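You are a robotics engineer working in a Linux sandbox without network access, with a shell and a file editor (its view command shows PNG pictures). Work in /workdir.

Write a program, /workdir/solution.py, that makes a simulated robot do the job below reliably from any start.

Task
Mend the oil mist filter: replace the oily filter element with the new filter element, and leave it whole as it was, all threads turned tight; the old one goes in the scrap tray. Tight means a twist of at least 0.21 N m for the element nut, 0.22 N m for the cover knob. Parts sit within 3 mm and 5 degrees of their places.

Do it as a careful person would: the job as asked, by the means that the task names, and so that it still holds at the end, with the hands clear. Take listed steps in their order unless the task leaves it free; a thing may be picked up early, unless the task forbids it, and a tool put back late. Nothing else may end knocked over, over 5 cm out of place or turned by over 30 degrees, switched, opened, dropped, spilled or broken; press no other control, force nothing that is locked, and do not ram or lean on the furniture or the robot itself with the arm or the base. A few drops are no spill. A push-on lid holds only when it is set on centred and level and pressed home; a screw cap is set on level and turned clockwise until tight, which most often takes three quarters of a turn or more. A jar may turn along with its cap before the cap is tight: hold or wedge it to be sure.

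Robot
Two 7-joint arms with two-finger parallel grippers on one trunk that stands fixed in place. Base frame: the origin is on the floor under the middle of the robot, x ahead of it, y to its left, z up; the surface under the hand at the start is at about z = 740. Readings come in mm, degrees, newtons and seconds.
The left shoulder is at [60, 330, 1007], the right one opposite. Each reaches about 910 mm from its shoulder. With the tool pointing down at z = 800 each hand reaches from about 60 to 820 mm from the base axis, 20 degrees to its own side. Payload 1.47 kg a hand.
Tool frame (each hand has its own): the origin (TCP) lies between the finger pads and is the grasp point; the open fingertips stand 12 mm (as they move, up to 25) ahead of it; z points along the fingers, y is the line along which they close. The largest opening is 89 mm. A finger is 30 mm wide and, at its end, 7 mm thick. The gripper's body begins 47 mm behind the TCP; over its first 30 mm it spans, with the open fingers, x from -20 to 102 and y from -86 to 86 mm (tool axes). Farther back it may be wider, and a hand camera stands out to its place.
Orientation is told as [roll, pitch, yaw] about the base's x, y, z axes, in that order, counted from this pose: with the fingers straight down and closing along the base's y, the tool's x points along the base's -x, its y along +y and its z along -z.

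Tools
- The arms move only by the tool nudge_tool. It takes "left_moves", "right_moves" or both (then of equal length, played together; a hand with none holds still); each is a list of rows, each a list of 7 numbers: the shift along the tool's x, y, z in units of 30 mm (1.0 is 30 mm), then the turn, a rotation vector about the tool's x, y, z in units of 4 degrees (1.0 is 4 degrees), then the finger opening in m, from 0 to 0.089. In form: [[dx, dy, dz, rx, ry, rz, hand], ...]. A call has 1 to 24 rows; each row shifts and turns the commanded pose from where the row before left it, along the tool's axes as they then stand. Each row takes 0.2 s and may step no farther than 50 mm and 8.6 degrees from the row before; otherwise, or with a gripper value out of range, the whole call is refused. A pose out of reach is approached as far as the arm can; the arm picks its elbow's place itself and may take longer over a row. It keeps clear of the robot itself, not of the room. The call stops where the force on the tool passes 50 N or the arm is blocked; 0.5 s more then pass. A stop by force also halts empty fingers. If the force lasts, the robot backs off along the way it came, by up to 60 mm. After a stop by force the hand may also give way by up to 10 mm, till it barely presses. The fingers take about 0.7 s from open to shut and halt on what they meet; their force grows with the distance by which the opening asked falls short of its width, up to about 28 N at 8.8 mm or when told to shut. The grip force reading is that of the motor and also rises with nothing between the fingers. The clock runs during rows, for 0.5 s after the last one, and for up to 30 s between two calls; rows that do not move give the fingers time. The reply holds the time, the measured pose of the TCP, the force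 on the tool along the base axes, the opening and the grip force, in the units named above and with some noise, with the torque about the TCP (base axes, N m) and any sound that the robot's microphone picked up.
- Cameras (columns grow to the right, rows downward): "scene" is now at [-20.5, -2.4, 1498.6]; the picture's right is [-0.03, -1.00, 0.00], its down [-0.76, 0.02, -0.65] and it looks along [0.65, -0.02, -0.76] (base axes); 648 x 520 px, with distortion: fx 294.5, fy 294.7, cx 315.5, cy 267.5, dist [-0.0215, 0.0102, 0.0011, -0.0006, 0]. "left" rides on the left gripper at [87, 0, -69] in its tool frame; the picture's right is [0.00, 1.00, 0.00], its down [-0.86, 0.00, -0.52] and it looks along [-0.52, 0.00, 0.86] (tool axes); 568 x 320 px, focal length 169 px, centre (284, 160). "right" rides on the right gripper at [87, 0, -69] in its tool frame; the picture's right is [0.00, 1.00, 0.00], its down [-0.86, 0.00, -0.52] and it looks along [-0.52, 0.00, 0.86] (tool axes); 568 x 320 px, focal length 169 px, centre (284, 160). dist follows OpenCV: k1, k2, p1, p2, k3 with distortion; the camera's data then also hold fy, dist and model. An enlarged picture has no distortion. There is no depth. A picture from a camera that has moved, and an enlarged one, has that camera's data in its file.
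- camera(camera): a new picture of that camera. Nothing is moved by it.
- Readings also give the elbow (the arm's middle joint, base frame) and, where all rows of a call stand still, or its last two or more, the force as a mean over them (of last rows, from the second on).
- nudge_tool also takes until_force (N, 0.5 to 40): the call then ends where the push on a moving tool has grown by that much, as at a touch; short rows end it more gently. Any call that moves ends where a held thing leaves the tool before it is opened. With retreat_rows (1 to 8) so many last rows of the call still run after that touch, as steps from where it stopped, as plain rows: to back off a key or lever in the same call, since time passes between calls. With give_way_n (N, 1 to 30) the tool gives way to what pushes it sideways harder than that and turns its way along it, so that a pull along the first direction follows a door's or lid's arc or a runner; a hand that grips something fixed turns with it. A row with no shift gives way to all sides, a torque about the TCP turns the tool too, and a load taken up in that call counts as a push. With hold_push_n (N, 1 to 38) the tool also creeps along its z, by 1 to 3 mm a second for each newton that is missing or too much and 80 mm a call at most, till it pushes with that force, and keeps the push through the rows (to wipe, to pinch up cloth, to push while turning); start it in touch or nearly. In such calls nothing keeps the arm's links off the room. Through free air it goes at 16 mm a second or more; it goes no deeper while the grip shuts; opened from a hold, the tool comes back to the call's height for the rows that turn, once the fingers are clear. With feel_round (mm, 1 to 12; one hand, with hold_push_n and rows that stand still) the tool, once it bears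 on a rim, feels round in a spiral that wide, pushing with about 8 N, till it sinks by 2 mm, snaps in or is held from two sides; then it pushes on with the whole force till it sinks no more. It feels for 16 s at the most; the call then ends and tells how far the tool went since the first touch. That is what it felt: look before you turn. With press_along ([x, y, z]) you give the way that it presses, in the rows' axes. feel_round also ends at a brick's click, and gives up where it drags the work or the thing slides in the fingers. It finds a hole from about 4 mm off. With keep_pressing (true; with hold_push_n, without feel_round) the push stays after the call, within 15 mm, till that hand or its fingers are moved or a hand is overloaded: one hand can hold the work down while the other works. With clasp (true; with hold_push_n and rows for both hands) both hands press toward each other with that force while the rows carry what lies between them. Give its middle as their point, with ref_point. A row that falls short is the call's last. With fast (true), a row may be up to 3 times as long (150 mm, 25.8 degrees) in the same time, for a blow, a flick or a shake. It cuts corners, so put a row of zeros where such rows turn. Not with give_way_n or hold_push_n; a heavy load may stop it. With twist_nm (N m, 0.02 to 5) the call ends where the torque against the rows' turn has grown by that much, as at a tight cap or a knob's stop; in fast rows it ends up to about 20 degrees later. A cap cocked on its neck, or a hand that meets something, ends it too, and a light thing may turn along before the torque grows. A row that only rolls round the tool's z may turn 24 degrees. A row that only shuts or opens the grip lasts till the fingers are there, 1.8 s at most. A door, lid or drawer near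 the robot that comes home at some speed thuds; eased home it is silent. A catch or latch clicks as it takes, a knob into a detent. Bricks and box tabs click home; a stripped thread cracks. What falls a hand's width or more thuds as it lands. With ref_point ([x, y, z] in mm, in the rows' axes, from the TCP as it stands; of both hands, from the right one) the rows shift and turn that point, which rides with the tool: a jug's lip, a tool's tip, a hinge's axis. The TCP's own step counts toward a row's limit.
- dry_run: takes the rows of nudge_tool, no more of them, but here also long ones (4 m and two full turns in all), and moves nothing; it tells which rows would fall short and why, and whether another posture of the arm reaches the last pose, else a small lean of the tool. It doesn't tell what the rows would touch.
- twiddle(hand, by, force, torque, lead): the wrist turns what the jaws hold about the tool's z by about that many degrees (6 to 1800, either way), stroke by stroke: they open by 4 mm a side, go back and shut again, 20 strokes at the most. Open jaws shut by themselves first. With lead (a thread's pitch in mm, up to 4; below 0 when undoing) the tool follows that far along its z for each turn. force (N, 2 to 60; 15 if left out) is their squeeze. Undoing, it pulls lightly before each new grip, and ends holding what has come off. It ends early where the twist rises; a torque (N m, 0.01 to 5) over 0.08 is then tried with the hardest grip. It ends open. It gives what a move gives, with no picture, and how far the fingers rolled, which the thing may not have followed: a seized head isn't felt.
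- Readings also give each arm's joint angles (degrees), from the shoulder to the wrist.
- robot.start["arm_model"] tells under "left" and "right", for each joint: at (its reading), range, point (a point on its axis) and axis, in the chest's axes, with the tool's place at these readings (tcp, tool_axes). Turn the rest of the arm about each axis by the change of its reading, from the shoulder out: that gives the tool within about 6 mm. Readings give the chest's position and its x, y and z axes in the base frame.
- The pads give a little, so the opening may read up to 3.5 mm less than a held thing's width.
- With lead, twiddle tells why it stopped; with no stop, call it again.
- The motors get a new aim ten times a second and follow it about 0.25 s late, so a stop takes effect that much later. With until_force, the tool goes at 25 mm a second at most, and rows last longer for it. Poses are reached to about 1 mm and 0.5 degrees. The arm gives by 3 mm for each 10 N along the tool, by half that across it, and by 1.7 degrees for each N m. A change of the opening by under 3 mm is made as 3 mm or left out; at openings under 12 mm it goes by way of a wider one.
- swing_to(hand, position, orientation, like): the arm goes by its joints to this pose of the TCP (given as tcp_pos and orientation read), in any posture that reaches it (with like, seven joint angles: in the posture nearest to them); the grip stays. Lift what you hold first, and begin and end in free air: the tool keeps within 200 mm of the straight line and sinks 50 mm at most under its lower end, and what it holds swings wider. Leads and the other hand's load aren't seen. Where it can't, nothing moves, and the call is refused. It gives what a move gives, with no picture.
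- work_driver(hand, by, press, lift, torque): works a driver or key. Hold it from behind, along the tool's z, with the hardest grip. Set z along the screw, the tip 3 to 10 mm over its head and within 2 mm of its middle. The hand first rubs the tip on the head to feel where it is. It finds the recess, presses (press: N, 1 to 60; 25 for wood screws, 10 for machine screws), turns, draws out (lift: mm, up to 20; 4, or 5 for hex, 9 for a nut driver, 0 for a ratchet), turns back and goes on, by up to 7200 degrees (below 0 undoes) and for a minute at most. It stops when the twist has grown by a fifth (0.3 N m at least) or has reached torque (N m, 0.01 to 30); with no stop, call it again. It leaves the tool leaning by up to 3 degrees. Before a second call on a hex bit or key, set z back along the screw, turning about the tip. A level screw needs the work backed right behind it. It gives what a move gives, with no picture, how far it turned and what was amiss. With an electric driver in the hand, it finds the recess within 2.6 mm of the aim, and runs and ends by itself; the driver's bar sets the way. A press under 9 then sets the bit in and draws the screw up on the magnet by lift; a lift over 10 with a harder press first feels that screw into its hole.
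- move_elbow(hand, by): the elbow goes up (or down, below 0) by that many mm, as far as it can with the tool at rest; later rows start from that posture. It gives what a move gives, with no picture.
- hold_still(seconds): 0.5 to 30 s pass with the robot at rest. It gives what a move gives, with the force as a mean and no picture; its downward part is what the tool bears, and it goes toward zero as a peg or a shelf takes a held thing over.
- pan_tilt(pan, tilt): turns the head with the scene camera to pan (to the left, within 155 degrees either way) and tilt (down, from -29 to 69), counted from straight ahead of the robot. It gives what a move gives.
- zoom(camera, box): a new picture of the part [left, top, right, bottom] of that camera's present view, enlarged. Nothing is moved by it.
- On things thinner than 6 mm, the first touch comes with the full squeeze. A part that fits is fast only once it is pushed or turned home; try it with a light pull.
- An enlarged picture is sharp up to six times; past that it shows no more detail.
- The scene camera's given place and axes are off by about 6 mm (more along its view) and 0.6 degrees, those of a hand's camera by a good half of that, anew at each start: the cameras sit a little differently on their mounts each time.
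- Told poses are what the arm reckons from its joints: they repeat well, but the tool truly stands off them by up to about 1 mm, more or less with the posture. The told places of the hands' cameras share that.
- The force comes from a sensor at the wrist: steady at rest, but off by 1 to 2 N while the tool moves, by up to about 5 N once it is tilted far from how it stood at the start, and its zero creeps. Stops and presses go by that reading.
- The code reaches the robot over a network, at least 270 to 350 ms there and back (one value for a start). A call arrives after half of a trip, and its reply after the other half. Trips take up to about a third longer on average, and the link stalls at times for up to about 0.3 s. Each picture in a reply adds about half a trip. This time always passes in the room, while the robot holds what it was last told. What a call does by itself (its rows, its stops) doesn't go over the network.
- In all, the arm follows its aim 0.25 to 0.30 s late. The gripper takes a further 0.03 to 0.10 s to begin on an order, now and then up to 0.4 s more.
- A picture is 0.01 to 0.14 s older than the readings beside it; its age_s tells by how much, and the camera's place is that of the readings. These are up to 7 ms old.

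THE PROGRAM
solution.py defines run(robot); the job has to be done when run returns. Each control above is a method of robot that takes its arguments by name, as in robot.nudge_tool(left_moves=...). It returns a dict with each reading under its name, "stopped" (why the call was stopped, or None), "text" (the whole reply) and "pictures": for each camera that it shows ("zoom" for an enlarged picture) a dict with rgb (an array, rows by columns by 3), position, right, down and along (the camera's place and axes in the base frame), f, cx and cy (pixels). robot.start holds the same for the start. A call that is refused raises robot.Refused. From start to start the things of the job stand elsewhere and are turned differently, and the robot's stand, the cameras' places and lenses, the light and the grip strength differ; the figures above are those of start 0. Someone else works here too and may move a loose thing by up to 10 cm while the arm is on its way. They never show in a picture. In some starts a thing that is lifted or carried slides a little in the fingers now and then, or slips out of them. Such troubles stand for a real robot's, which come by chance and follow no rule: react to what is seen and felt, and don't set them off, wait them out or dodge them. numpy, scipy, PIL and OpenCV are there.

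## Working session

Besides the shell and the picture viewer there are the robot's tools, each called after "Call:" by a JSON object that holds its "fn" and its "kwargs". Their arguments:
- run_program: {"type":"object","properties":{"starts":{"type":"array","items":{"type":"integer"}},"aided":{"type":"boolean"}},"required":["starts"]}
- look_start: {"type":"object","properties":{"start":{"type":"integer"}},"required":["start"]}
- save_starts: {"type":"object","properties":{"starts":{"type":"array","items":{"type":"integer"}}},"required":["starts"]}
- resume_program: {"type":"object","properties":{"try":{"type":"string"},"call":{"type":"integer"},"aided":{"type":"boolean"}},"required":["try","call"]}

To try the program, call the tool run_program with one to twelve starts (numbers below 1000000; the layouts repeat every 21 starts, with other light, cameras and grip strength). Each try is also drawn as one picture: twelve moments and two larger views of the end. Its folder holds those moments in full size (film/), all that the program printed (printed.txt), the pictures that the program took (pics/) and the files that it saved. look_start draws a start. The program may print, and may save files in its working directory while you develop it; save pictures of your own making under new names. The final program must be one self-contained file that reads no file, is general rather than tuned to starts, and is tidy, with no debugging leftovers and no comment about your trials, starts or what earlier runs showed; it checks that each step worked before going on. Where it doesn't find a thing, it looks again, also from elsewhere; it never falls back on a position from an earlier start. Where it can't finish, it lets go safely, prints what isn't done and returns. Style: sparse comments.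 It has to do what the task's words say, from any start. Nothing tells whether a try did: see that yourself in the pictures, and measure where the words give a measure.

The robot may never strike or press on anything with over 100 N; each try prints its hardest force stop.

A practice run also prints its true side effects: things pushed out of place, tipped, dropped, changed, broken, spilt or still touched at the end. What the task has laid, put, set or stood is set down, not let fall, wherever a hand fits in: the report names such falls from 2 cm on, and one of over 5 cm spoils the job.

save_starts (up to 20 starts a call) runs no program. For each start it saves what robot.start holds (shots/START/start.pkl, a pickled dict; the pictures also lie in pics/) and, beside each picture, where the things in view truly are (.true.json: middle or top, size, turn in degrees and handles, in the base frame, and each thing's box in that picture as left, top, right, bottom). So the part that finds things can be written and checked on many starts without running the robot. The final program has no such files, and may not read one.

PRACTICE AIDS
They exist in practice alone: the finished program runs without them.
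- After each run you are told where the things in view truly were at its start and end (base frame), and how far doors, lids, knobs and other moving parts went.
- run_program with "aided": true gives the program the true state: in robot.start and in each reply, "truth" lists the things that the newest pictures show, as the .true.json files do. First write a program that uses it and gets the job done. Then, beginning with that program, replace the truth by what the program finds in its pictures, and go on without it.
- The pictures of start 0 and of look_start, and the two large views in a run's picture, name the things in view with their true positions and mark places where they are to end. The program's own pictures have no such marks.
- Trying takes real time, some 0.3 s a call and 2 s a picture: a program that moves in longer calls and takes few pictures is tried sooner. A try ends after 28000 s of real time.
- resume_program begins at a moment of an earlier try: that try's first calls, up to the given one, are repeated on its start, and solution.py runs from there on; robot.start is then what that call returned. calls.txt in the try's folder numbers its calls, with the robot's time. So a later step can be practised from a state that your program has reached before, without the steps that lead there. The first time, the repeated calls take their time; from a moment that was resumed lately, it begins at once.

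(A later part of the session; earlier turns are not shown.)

```bash
cd /workdir && cat src/d_find.py src/e_hand.py
```

```text
def best_upright(views, shape, centre, reach, slack):
    """The best matching place for an upright shape at the centre's height and within reach of it, with its score."""
    span = np.arange(-reach, reach + 0.1, slack)
    centres = centre + grid(span, span, [0.0])
    scores = match(views, shape, centres, np.tile(UP, (len(centres), 1)), slack, min(3 + 2 * slack, 8))
    return centres[scores.argmax()], scores.max()


def score_of(views, shape, pose):
    return float(match(views, shape, pose.centre[None], pose.axis[None], 0.8, 3.0)[0])


def calibrate(views, filter_at):
    """Finds the filter's place and the camera's mount from views of the knob taken all round it."""
    knob = filter_at + KNOB.seat * UP
    seen = [v.project(best_upright([v], KNOB.shape, knob, 20, 1.0)[0] + KNOB.half * UP) for v in views]
    start, spread = np.r_[filter_at, np.zeros(6)], np.array([10, 10, 2, 4, 4, 4, 0.4, 0.4, 0.4])

    def place(x):
        for view in views:
            view.correct(x[3:])
        return Pose(x[:3], UP)

    def misses(x):
        top = place(x).centre + (KNOB.seat + KNOB.half) * UP
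        return np.concatenate([(v.project(top) - uv) / v.scale(top) for v, uv in zip(views, seen)] + [(x - start) / spread])

    x = least_squares(misses, start, loss='soft_l1').x
    shape = KNOB.shape.raised(KNOB.seat) + HOUSING_SHAPE
    x = fit_edges(views, shape, place, x, spread, (3, 2.5, 2, 1.5, 1, 0.8), start)
    knob = Pose(place(x).centre + KNOB.seat * UP, UP)
    return x[:3], x[3:], min(score_of([v], KNOB.shape, knob) for v in views)


def evolve(views, part, centres, axes, slacks=(4.0, 3.0, 2.0, 1.4, 1.0)):
    """Breeds the best of the given poses into ever better ones."""
    rng = np.random.default_rng(0)
    for slack in slacks:
        best = np.argsort(-match(views, part.shape, centres, axes, slack, 3 + 1.5 * slack))[:80].repeat(50)
        stray = rng.uniform(0, slack, (len(best), 1)) * (np.arange(len(best)) % 50 > 0)[:, None]
        centres = centres[best] + stray * rng.normal(size=(len(best), 3))
        axes = unit(axes[best] + stray * 1.5 / part.size * rng.normal(size=(len(best), 3)))
    best = match(views, part.shape, centres, axes, slacks[-1], 4.0).argmax()
    return Pose(centres[best], axes[best])


def fit_pose(views, shape, pose, shift=(3, 3, 3), lean=5.0):
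    """Refines a pose, which is expected to be right within the given shifts and lean."""
    across = turn_onto(UP, pose.axis * np.copysign(1, pose.axis[2]))[:, :2]

    def place(x):
        return Pose(pose.centre + x[:3], turn(across @ x[3:], 1) @ pose.axis)

    return place(fit_edges(views, shape, place, np.zeros(5), np.r_[shift, lean, lean]))


def fit_grip(view, part, tool, grip):
    """How the part lies in the fingers. Only clear evidence counts for a slide, and clearer still for a twist."""
    pitch = pitch_of(grip)
    ways = np.array([pitched(pitch + 90), grip.axis])

    def slid(x):
        return Pose(grip.centre + x[..., :2] @ ways, pitched(pitch + x[..., 2]))

    def place(x):
        return Pose(tool.at + slid(x).centre @ tool.axes.T, slid(x).axis @ tool.axes.T)

    slides = grid(np.arange(-14, 14.1), np.arange(-20, 8.1), [-24, -18, -13, -9, -6, -3, 0, 3, 6, 9, 13, 18, 24])
    odd = np.abs(slides) > [1.5, 1.5, 1]
    scores = match([view], part.shape, *place(slides), 0.8, 4.0) * (1 - odd @ [0.08, 0.1, 0.12] - 0.004 * norm(slides))
    best = slides[scores.argmax()]
    x = fit_edges([view], part.shape, place, best, np.where(odd[scores.argmax()], 2, [1, 0.5, 0.4]), (1.2, 0.8, 0.5), best)
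    return slid(x) if score_of([view], part.shape, place(x)) > 0.15 else grip


def board_colour(view):
    """The colour of the grey board: that of most of the bench in front of the robot that is not green."""
    row, col, in_view = view.pixels(view.project(grid(np.arange(480, 800, 8.0), np.arange(-150, 450, 8.0), [BOARD])))
    rgb = view.smooth[row[in_view], col[in_view]]
    return np.median(rgb[rgb[:, 1] < 0.53 * (rgb[:, 0] + rgb[:, 2])], 0)


def plan_view(view, values, z):
    """The values that the picture has over the bench's map at this height; 0 where it shows nothing."""
    row, col, in_view = view.pixels(view.project(BENCH + z * UP))
    return values[row, col] * in_view


def patches(mask):
    """The outlines of a map's patches in the base frame, the largest first."""
    mask = cv2.morphologyEx(mask.astype(np.uint8), cv2.MORPH_CLOSE, np.ones((3, 3)))
    mask = cv2.morphologyEx(mask, cv2.MORPH_OPEN, np.ones((5, 5)))
    found = sorted(cv2.findContours(mask, cv2.RETR_EXTERNAL, cv2.CHAIN_APPROX_NONE)[0], key=cv2.contourArea, reverse=True)
    return [BENCH[c[:, 0, 1], c[:, 0, 0], :2].astype(np.float32) for c in found]


class Box:
    """An upright box round the given outline, with its longer side first."""

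    def __init__(self, points, low, high):
        middle, (a, b), yaw = cv2.minAreaRect(points)
        self.centre = np.array([*middle, (low + high) / 2])
        self.half = np.array([max(a, b), min(a, b), high - low]) / 2
        self.axes = turn(UP, yaw if a > b else yaw + 90)

    def corners(self, margin=0.0):
        return self.centre + (grid((-1, 1), (-1, 1), (-1, 1)) * (self.half + margin)) @ self.axes.T

    def outside(self, points):
        """How far the points lie outside the box's ground plan."""
        return (np.abs((points - self.centre) @ self.axes) - self.half)[..., :2].max(-1)


def find_tray(view):
    red = view.colours['red']
    for points in patches(np.minimum(plan_view(view, red, BOARD + 2), plan_view(view, red, BOARD + 35)) > 0.5):
        tray = Box(points, BOARD, BOARD + 35)
        if norm(tray.half[:2] - [63, 48]) < 12:
            return tray
    return None


def find_board(view, filter_at):
    """The board's far side merges with the leaflet, so that side is reckoned from its depth."""
    for points in patches((plan_view(view, view.colours['grey'], BOARD) > 0.5) & (BENCH[..., 0] < filter_at[0] + 110)):
        board = Box(points, TABLE, BOARD)
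        if board.outside(filter_at) < 0 and board.half[0] > 250:
            board.axes[:, 1] *= np.sign(board.axes[0, 1])
            board.centre += (BOARD_DEPTH / 2 - board.half[1]) * board.axes[:, 1]
            board.half[1] = BOARD_DEPTH / 2
            return board
    return None


def find_bare(view):
    """Where the bench's map shows bare board or table."""
    rough = norm(cv2.morphologyEx(np.log(view.smooth + 25), cv2.MORPH_GRADIENT, np.ones((3, 3))))
    return plan_view(view, (rough < 0.13) & (np.maximum(view.colours['grey'], view.colours['green']) > 0.3), BOARD)


def resting_poses(view, part, floor, count):
    """The likeliest poses, well apart, of the part standing or lying on the given points of the floor."""
    large = part.size > 30
    ways = [(part.half, UP), (part.half, -UP)] + [(part.girth, a) for a in heading(np.arange(0, 180, 12 if large else 20))]
    tints = [view.colours[mark[3]] for mark in part.shape.paint] or [np.ones_like(view.blind)]
    tinted = cv2.dilate(np.max(tints, 0), np.ones((9, 9))) > 0.5
    centres, axes = [], []
    for height, axis in ways:
        row, col, in_view = view.pixels(view.project(floor + height * UP))
        centres.append(floor[in_view & tinted[row, col]] + height * UP)
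        axes.append(np.tile(axis, (len(centres[-1]), 1)))
    centres, axes = np.vstack(centres), np.vstack(axes)
    scores = match([view], part.shape, centres, axes, 2.5, part.size / 5) if len(centres) else np.zeros(1)
    poses = []
    while len(poses) < count and scores.max() > 0.05:
        poses.append(Pose(centres[scores.argmax()], axes[scores.argmax()]))
        scores[norm(centres - poses[-1].centre) < part.size] = 0
    return poses


def any_pose(views, part, near, rise):
    """The best pose of the part on the first view's line of sight to a point, up to the given rise above it."""
    rng = np.random.default_rng(0)
    sight = views[0].at - near
    centres = near + rng.uniform(-12, rise, (40000, 1)) * sight / sight[2] + rng.normal(size=(40000, 3)) * part.size * [0.3, 0.3, 0]
    pose = evolve(views, part, centres, unit(rng.normal(size=(40000, 3))), (5.0, 4.0, 3.0, 2.0, 1.4, 1.0))
    if part.symmetric:
        return fit_pose(views, part.shape, Pose(pose.centre, pose.axis * np.copysign(1, pose.axis[2])))
    shifts = np.linspace(-8, 8, 100)[:, None] * pose.axis
    over = evolve(views, part, pose.centre + shifts, np.tile(-pose.axis, (100, 1)), (2.0, 1.4, 1.0))
    return max((fit_pose(views, part.shape, p) for p in (pose, over)), key=lambda p: way_up_score(views, part, p))


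def way_up_score(views, part, pose):
    """The score of a pose, with more weight on the boss under a knob or nut where that should be in sight."""
    score = score_of(views, part.shape, pose)
    boss = Shape([ring for ring in part.shape.rings if ring[2] == BOSS])
    if boss.rings and any(unit(v.at - pose.centre) @ pose.axis < 0.1 for v in views):
        score += score_of(views, boss, pose) - 0.2
    return score


DOWN = np.diag([-1.0, 1.0, -1.0])
CAMERA = Tool(np.array([86.7, 0.0, -69.3]), Rot.from_euler('xyz', [-31.14, 0, 90], degrees=True).as_matrix())
ROW_UNITS = np.array([30, 30, 30, 4, 4, 4, 1000])


def facing(bearing, tilt=0.0):
    """Tool axes with the camera towards the bearing and the fingers leaning that way by the tilt."""
    return turn(UP, bearing) @ turn([0, -1, 0], tilt) @ turn(UP, 180) @ DOWN


def facing_of(tool):
    return bearing_of(tool.axes[:, 1]) + 90


def rotation(a, b):
    return Rot.from_matrix(a.axes.T @ b.axes).as_rotvec(degrees=True)


def between(a, b, share):
    return Tool(a.at + share * (b.at - a.at), a.axes @ turn(rotation(a, b), share))


def raised(tool, by):
    return Tool(tool.at + by * UP, tool.axes)


def carried(tool, grip):
    """The pose of a part that has the given pose in the tool frame."""
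    return Pose(tool.at + tool.axes @ grip.centre, tool.axes @ grip.axis)


def holding(centre, axes, grip):
    """The tool that has a part, held in the given grip, at the centre."""
    return Tool(centre - axes @ grip.centre, axes)


def pitched(pitch):
    """A part's axis in the tool frame; upright when the fingers lean by the same angle."""
    return heading(pitch)[..., [1, 2, 0]] * [1, 1, -1]


def pitch_of(grip):
    return np.degrees(np.arctan2(grip.axis[0], -grip.axis[2]))


def working_grip(part, pitch=0):
    return Pose(-part.hold * pitched(pitch), pitched(pitch))


def tips(opening):
    """How far the fingertips stand ahead of the TCP."""
    return np.sqrt(55 ** 2 - (opening / 2 - 9.035) ** 2) - 30.04


def hand_blocks(opening):
    """The corners of the pads, links and palm in the tool frame."""
    end, inner = tips(opening), opening / 2
    blocks = [grid((-15.5, 15.5), (inner - 0.5, inner + 8), (end - 55, end + 0.5)),
              grid((-11, 11), (inner, inner + 13), (end - 55, end - 16)),
              np.vstack([grid((-12, 12), (inner + 5, inner + 28), (end - 60, end - 38)), grid((-14, 14), (15, 66), (-85,))])]
    return blocks + [b * [1, -1, 1] for b in blocks] + [grid((-20, 36), (-48, 48), (-70, -47))]


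@cache
def hand_points(*openings):
    """Points all over the hand with its camera and wrist, in the tool frame."""
    blocks = [grid((36, 102), (-35, 35), (-90, -47)), grid((-42, 42), (-48, 48), (-250, -110))]
    blocks += [block for opening in openings for block in hand_blocks(opening)]
    share = np.linspace(0, 1, 9)[:, None, None, None]
    return np.unique(np.vstack([(share * b + (1 - share) * b[:, None]).reshape(-1, 3) for b in blocks]), axis=0)


def cylinder(pose, radius, half):
    across = turn_onto(UP, pose.axis * np.copysign(1, pose.axis[2]))
    rim = radius * heading(np.arange(0, 360, 20)) @ across.T
    return pose.centre + np.vstack([rim + half * pose.axis, rim - half * pose.axis])


def part_points(part, pose):
    return np.vstack([cylinder(pose, r * part.girth, h * part.half) for r in (0.15, 0.55, 1) for h in (0, 0.33, 0.67, 1)])
```

```bash
cd /workdir && cat src/f_arm.py src/g_bench.py
```

```text
class Arm:
    """One arm with its gripper and camera. The aim is the commanded pose, the tool the measured one."""

    def __init__(self, robot, side):
        self.robot, self.side = robot, side
        self.shoulder = np.array([60.0, 330.0 if side == 'left' else -330.0, 1007.0])
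        at = np.array([520, 0.4 * self.shoulder[1], 1070])
        self.home = Tool(at, facing(self.bearing(at), 35))
        self.mount, self.white, self.offsets = np.zeros(6), np.ones(3), []
        self.held, self.grip, self.gap = None, None, 89.0
        self.read(robot.start)
        self.aim = self.tool

    def read(self, reply):
        names = 'tcp_pos', 'orientation', 'wrist_force', 'torque', 'opening', 'joint angles'
        at, angles, force, torque, self.opening, joints = (reply[f'{self.side}_{name}'] for name in names)
        self.tool = Tool(np.array(at), Rot.from_euler('xyz', angles, degrees=True).as_matrix() @ DOWN)
        self.force, self.twist, self.wrist = np.array(force), torque[2], joints[6]
        self.wound = abs(joints[4]) > 120 or joints[5] < 5

    def bearing(self, point):
        return bearing_of(point - self.shoulder)

    def spin(self, tool):
        """How far the hand is turned from having its camera away from the shoulder."""
        return wrap(facing_of(tool) - self.bearing(tool.at))

    def posture(self, tool):
        """The distance from shoulder to wrist, and the wrist's bend in the arm's plane and across it."""
        out, fingers = heading(self.bearing(tool.at)), tool.axes[:, 2]
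        tilt = np.arctan2(fingers @ out, -fingers[2])
        wrist = tool.at - self.shoulder - 247 * fingers - 76 * (np.cos(tilt) * out + np.sin(tilt) * UP)
        stretch = norm(wrist)
        forearm = np.arctan2(wrist[2], wrist @ out) - np.arccos(min((351 ** 2 + stretch ** 2 - 298 ** 2) / 702 / stretch, 1))
        return stretch, np.degrees(forearm - tilt) + 77.3, np.degrees(np.arcsin(fingers @ np.cross(UP, out)))

    def strain(self, tool):
        """A cost for poses near the ends of the arm's range, or with a straight wrist at or just over them."""
        spin, (stretch, bend, skew) = abs(self.spin(tool)), self.posture(tool)
        if spin > 160 or not 230 < stretch < 640:
            return np.inf
        straight = max(18 - np.hypot(max(bend, -bend - 20, 0), skew), 0)
        return spin / 15 + max(stretch - 595, 300 - stretch, 0) / 3 + straight

    def rows(self, tools, step=45.0, swing=8.4):
        rows = []
        for a, b in zip([self.aim, *tools], tools):
            twist = rotation(a, b)
            n = int(max(1, np.ceil(norm(b.at - a.at) / step), np.ceil(norm(twist) / swing)))
            rows += [[*(b.at - a.at) / n @ a.axes @ turn(twist, k / n), *twist / n, self.gap] for k in range(n)]
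        return rows

    def roll_rows(self, angle, rate=24.0):
        n = max(1, int(np.ceil(abs(angle) / rate)))
        return n * [[0, 0, 0, 0, 0, angle / n, self.gap]]

    def rest_rows(self, count):
        return count * self.roll_rows(0)

    def moves(self, rows):
        return {f'{self.side}_moves': (np.array(rows) / ROW_UNITS).tolist()}

    def play(self, rows, **stops):
        """Runs rows of shift, turn and opening, and tells whether they were stopped."""
        for k in range(0, len(rows), 24):
            reply = self.robot.nudge_tool(**self.moves(rows[k:k + 24]), **stops)
            self.read(reply)
            for row in rows[k:k + 24]:
                self.aim = Tool(self.aim.at + self.aim.axes @ row[:3], self.aim.axes @ turn(row[3:6], 1))
            if reply['stopped'] or norm(self.aim.at - self.tool.at) > 7:
                self.aim = self.tool
            if self.held and (self.opening < 2 * self.held.radius - 8 or 'left the tool' in (reply['stopped'] or '')):
                self.held = None
                raise Slipped('it slipped out of the fingers')
            if reply['stopped']:
                return True
        return False

    def move(self, *tools, step=45.0, rest=0):
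        if self.play(self.rows(tools, step) + self.rest_rows(rest)):
            raise Trouble('the arm was stopped on its way')

    def reaches(self, tools):
        return 'fall short' not in self.robot.dry_run(**self.moves(self.rows(tools, 1000, 90)))['text']

    def settle(self, tool, within=0.5):
        """Goes to the pose and makes up for the joints' friction."""
        for _ in range(4):
            miss = norm((self.tool.at - tool.at) * [1, 1, 0.5])
            if miss < within and norm(rotation(self.tool, tool)) < within:
                break
            if norm(self.aim.at - tool.at) < 0.1 and miss < 4:
                self.aim = between(self.aim, self.tool, 0.8)
            self.move(tool, step=15, rest=2)
        if norm(self.tool.at - tool.at) > 3.5:
            raise Trouble('the hand does not come to rest where it should')
        self.aim = tool

    def feel(self, z, step=4.0, force=4.0):
        """Goes straight up or down to the height, and tells whether it met something first."""
        goal = raised(self.aim, z - self.aim.at[2])
        for attempt in range(4):
            before = self.tool.at[2]
            if not self.play(self.rows([goal], step if attempt == 0 else min(step, 3)), until_force=force):
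                return False
            self.aim = raised(goal, self.tool.at[2] - z)
            if attempt and abs(self.tool.at[2] - before) < 1.5:
                break
        return True

    def fingers(self, gap):
        self.gap = min(gap, 89.0)
        self.play(self.rest_rows(1))

    def shut_on(self, part, grip):
        self.fingers(0)
        if not 2 * part.radius - 4 < self.opening < 2 * part.girth + 3:
            raise Trouble('the fingers did not close on it')
        self.held, self.grip = part, grip

    def release(self, gap):
        self.held = None
        self.fingers(gap)

    def points(self):
        """Points all over the hand and its load, in the tool frame."""
        hand = hand_points(round(self.opening), round(self.gap or self.opening))
        return np.vstack([hand, part_points(self.held, self.grip)]) if self.held else hand

    def swing_home(self):
        """Swings the arm over the middle of the bench, with its wrist unwound."""
        angles = Rot.from_matrix(self.home.axes @ DOWN).as_euler('xyz', degrees=True)
        self.read(self.robot.swing_to(hand=self.side, position=self.home.at.tolist(), orientation=angles.tolist(),
                                      like=[20, -10, 0, 120, 0, 40, 0]))
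        self.aim = self.home if norm(self.tool.at - self.home.at) < 7 else self.tool
        self.move(self.aim, rest=2)

    def retire(self):
        """Takes the hand up and back to its own side."""
        rest = np.array([250, 1.36 * self.shoulder[1], 1100])
        self.move(raised(self.aim, max(1000 - self.aim.at[2], 0)))
        self.move(Tool(rest, facing(facing_of(self.aim))))

    def picture(self, box=None):
        if box is None:
            return self.robot.camera(camera=self.side)['pictures'][self.side]
        return self.robot.zoom(camera=self.side, box=[int(edge) for edge in box])['pictures']['zoom']

    def view(self, picture):
        """Makes a view of a picture. Its camera's place also gives a fresher reading of the tool."""
        axes = Rot.from_matrix(np.array([picture[k] for k in ('right', 'down', 'along')]).T).as_matrix() @ CAMERA.axes.T
        at = picture['position'] - axes @ CAMERA.at
        self.offsets.append(at - self.tool.at)
        offset = np.median(self.offsets, 0)
        self.tool = Tool(at - offset, axes)
        view = View({**picture, 'position': picture['position'] - offset}, self.mount, self.white)
        for block in hand_blocks(self.opening):
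            view.hide(self.tool.at + block @ axes.T)
        return view

    def look(self, point=None, size=None):
        """A view of the hand's camera, enlarged to be `size` high around the point if one is given."""
        if point is None:
            return self.view(self.picture())
        v = ((point - self.tool.at) @ self.tool.axes - CAMERA.at) @ CAMERA.axes
        mid, depth = np.array([284, 160]), max(v[2], 20)
        half = mid * np.clip(169 * size / depth / 320, 1 / 6, 1)
        centre = np.clip(mid + 169 * v[:2] / depth, half, 2 * mid - half)
        return self.view(self.picture([*centre - half, *centre + half]))

    def look_wide(self):
        """The camera's whole view, pieced together from four enlarged quarters."""
        whole, quarters = self.picture(), []
        for top, left in grid((0, 160), (0, 284)):
            rgb = self.picture([left, top, left + 284, top + 160])['rgb']
            quarters.append(rgb * (whole['rgb'][top:top + 160, left:left + 284].mean() / rgb.mean()))
        rgb = np.vstack([np.hstack(quarters[:2]), np.hstack(quarters[2:])])
        return self.view({**whole, 'rgb': rgb, **{k: 2 * whole[k] for k in ('f', 'cx', 'cy')}})

    def measure_grip(self):
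        """Looks how the held part lies in the fingers now."""
        view = self.look(carried(self.tool, self.grip).centre, 40 + 2 * self.held.size)
        self.grip = fit_grip(view, self.held, self.tool, self.grip)
def map_cells(points):
    cells = np.round((points[..., :2] - BENCH[0, 0, :2]) / 2.5).astype(np.int32)
    return np.clip(cells[..., 0], 0, BENCH.shape[0] - 1), np.clip(cells[..., 1], 0, BENCH.shape[1] - 1)


def clearance(relief, tool, points):
    """How far the tool could sink before one of its points meets the relief."""
    points = tool.at + points @ tool.axes.T
    return (points[:, 2] - relief[map_cells(points)]).min()


def taut(heights):
    """The indices at which a string drawn over the heights touches them."""
    corners = [0]
    while corners[-1] < len(heights) - 1:
        gains = heights[corners[-1] + 1:] - heights[corners[-1]]
        steps = np.arange(1, len(gains) + 1)
        corners.append(corners[-1] + steps[np.argmax((gains - 1) / steps + steps * 1e-6)])
    return corners


class Bench:
    """What is known of the bench. A part that is in the hand or lost has no pose."""

    def __init__(self, filter_at, board, tray, bare):
        self.filter_at, self.board, self.tray, self.bare = filter_at, board, tray, bare
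        self.poses = {part: self.seat(part) for part in (OLD, DISC, NUT, COVER, KNOB)}

    def seat(self, part, rise=0.0):
        return Pose(self.filter_at + (part.seat + rise) * UP, UP)

    def rise(self, part):
        return self.poses[part].centre[2] - self.seat(part).centre[2]

    def on_rod(self, pose):
        return norm((pose.centre - self.filter_at)[:2]) < 7 and abs(pose.axis[2]) > 0.96

    def in_tray(self, pose):
        return self.tray.outside(pose.centre) < -15 and pose.centre[2] < BOARD + 45

    def stack(self):
        return [part for part, pose in self.poses.items() if self.on_rod(pose)]

    def move_filter(self, to):
        for part in self.stack():
            self.poses[part] = Pose(self.poses[part].centre + to - self.filter_at, self.poses[part].axis)
        self.filter_at = to

    def floor(self, points):
        return np.where(self.tray.outside(points) < 0, BOARD + 4, np.where(self.board.outside(points) < 0, BOARD, TABLE))

    def floor_points(self):
        points = grid(np.arange(250, 950, 4.0), np.arange(-450, 750, 4.0), [0.0])
        points[:, 2] = self.floor(points)
        return points[norm((points - self.filter_at)[:, :2]) > 30]

    def stands(self, part, pose):
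        return pose.axis[2] > 0.99 and abs(pose.centre[2] - part.half - self.floor(pose.centre)) < 5

    def relief(self, without=None, margin=0):
        """The height of everything on the bench's map, widened by the margin."""
        along, across = np.moveaxis((BENCH - self.filter_at) @ self.board.axes[:, :2], -1, 0)
        behind = (BENCH - self.board.centre) @ self.board.axes[:, 1] - self.board.half[1]
        away, wall = np.hypot(along, across), self.tray.outside(BENCH)
        relief = np.full(away.shape, TABLE, np.float32)
        for where, height in ((self.board.outside(BENCH) < 3, 0), (wall < 0, 4), (np.abs(wall + 1) < 6, 36),
                              (np.abs(along) < 235, np.minimum(1.3 * behind + 5, 265)),
                              ((np.abs(along) < 56) & (np.abs(across) < 58), 11),
                              ((np.abs(along) < 79) & (np.abs(across) < 23), 54), (away < 48, 59), (away < 7, ROD_TOP)):
            relief = np.maximum(relief, np.where(where, BOARD + height, TABLE))
        for part, pose in self.poses.items():
            if part is not without:
                rims, mask = cylinder(pose, part.girth + 1, part.half), np.zeros(away.shape, np.uint8)
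                cv2.fillConvexPoly(mask, cv2.convexHull(np.stack(map_cells(rims)[::-1], -1)), 1)
                relief = np.maximum(relief, mask * rims[:, 2].max())
        return cv2.dilate(relief, cv2.getStructuringElement(cv2.MORPH_ELLIPSE, (2 * int(margin / 2.5) + 1,) * 2))

    def free_spots(self, room):
        """Points of bare floor with that much room around them, and a cost for each."""
        free = self.bare & (self.relief() <= self.floor(BENCH) + 1)
        space = 2.5 * cv2.distanceTransform(free.astype(np.uint8), cv2.DIST_L2, 5)[::8, ::8]
        spots = BENCH[::8, ::8][space > room]
        spots[:, 2] = self.floor(spots)
        cost = norm(spots - self.filter_at) / 15 + 20 * (spots[:, 2] < BOARD) + np.maximum(45 - space[space > room], 0) / 3
        for centre, wanted in [(self.filter_at, 140)] + [(pose.centre, 100) for pose in self.poses.values()]:
            cost += np.maximum(wanted - norm((spots - centre)[:, :2]), 0)
        return spots, cost

    def mask(self, view, part):
        """Blinds the view to what could be mistaken for the part."""
        for other, pose in self.poses.items():
            if other is not part and not self.on_rod(pose):
                view.hide(cylinder(pose, other.girth + 3, other.half + 3))
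        view.hide(self.board.centre + grid((-230, 230), (self.board.half[1] + 20, 400), (5,)) @ self.board.axes.T)
        if part is COVER:
            view.hide(self.tray.corners(6))
            view.hide(cylinder(Pose(self.filter_at + 20 * UP, UP), 75, 20))
            cv2.polylines(view.blind, [cv2.convexHull(view.project(self.board.corners()[1::2]).astype(np.int32))], True, 1, 9)


def snapped(part, axis):
    """The axis, made exactly vertical if it nearly is."""
    axis = -axis if part.symmetric and axis[2] < 0 else axis
    return np.sign(axis[2]) * UP if abs(axis[2]) > 0.992 else axis


def upright_lean(pitch):
    """For a part held at this pitch: how far from upright it can best come to rest, and the hand's tilt for that."""
    lean, _, tilt = min((abs(lean), abs(wrap(pitch - lean) - 10), wrap(pitch - lean))
                        for lean in (0, -90, 90, 180) if -55 < wrap(pitch - lean) < 80)
    return lean, np.clip(tilt, -45, 66)


def grips_for(part, pitch, ups):
    """Grips at this pitch, each with a cost, that keep the hand over the part's lowest point for each way up."""
    axis, hand = pitched(pitch), hand_points(2 * part.radius)
    span = np.arange(-13, 14) * part.size / 14
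    centres = grid(span, [0.0], span + 20)
    fits = centres[:, 2] - part.depth(axis[2]) > -42
    for up in ups:
        fits &= (hand @ up).min() - centres @ up + part.depth(axis @ up) > 1.5
    centres = centres[fits]
    _, low, high = part.shape.walls[0]
    line = centres[:, None] + np.arange(low + 0.5, high)[:, None] * axis
    inside = np.minimum(15 - np.abs(line[..., 0]), 18 - np.abs(line[..., 2] + 18 - tips(2 * part.radius)))
    contact = np.clip(inside / 3, 0, 1).sum(1)
    cost = 2 * np.maximum(14 - contact, 0) + norm(centres - [0, 0, 10]) / 4
    return [(cost[k], Pose(centres[k], axis)) for k in np.flatnonzero(contact > 3)]


def grasps(arm, part, pose, working):
    """Ways to take the part as cost, tool and grip: the working grip, or any that help to set it upright."""
    found = []
    for axis in (pose.axis, -pose.axis) if part.symmetric and not working else (pose.axis,):
        frame = turn(UP, bearing_of(axis) if abs(axis[2]) < 1 else arm.bearing(pose.centre))
        frame = frame @ turn([0, 1, 0], angle_between(axis, UP))
        pitches = np.arange(-180, 180, 15) if not working else np.arange(part.tilt, 51, 10) if part.tilt else [0]
        for spin, pitch in grid(np.arange(0, 360, 15), pitches):
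            axes = frame @ facing(spin, pitch)
            strain = arm.strain(Tool(pose.centre, axes))
            if axes[2, 2] > -0.42 or abs(axes[2, 1]) > 0.6 or strain == np.inf:
                continue
            lean, tilt = upright_lean(pitch)
            strain += 2 * lean + 30 * abs(axes[2, 1]) + (abs(tilt - 15) + abs(np.degrees(np.arcsin(axes[2, 0])) - 15)) / 5
            grips = [(0, working_grip(part, pitch))] if working else grips_for(part, pitch, (axes[2], pitched(tilt)))
            found += [(strain + cost, holding(pose.centre, axes, grip), grip) for cost, grip in grips]
    return sorted(found, key=lambda grasp: grasp[0])
```

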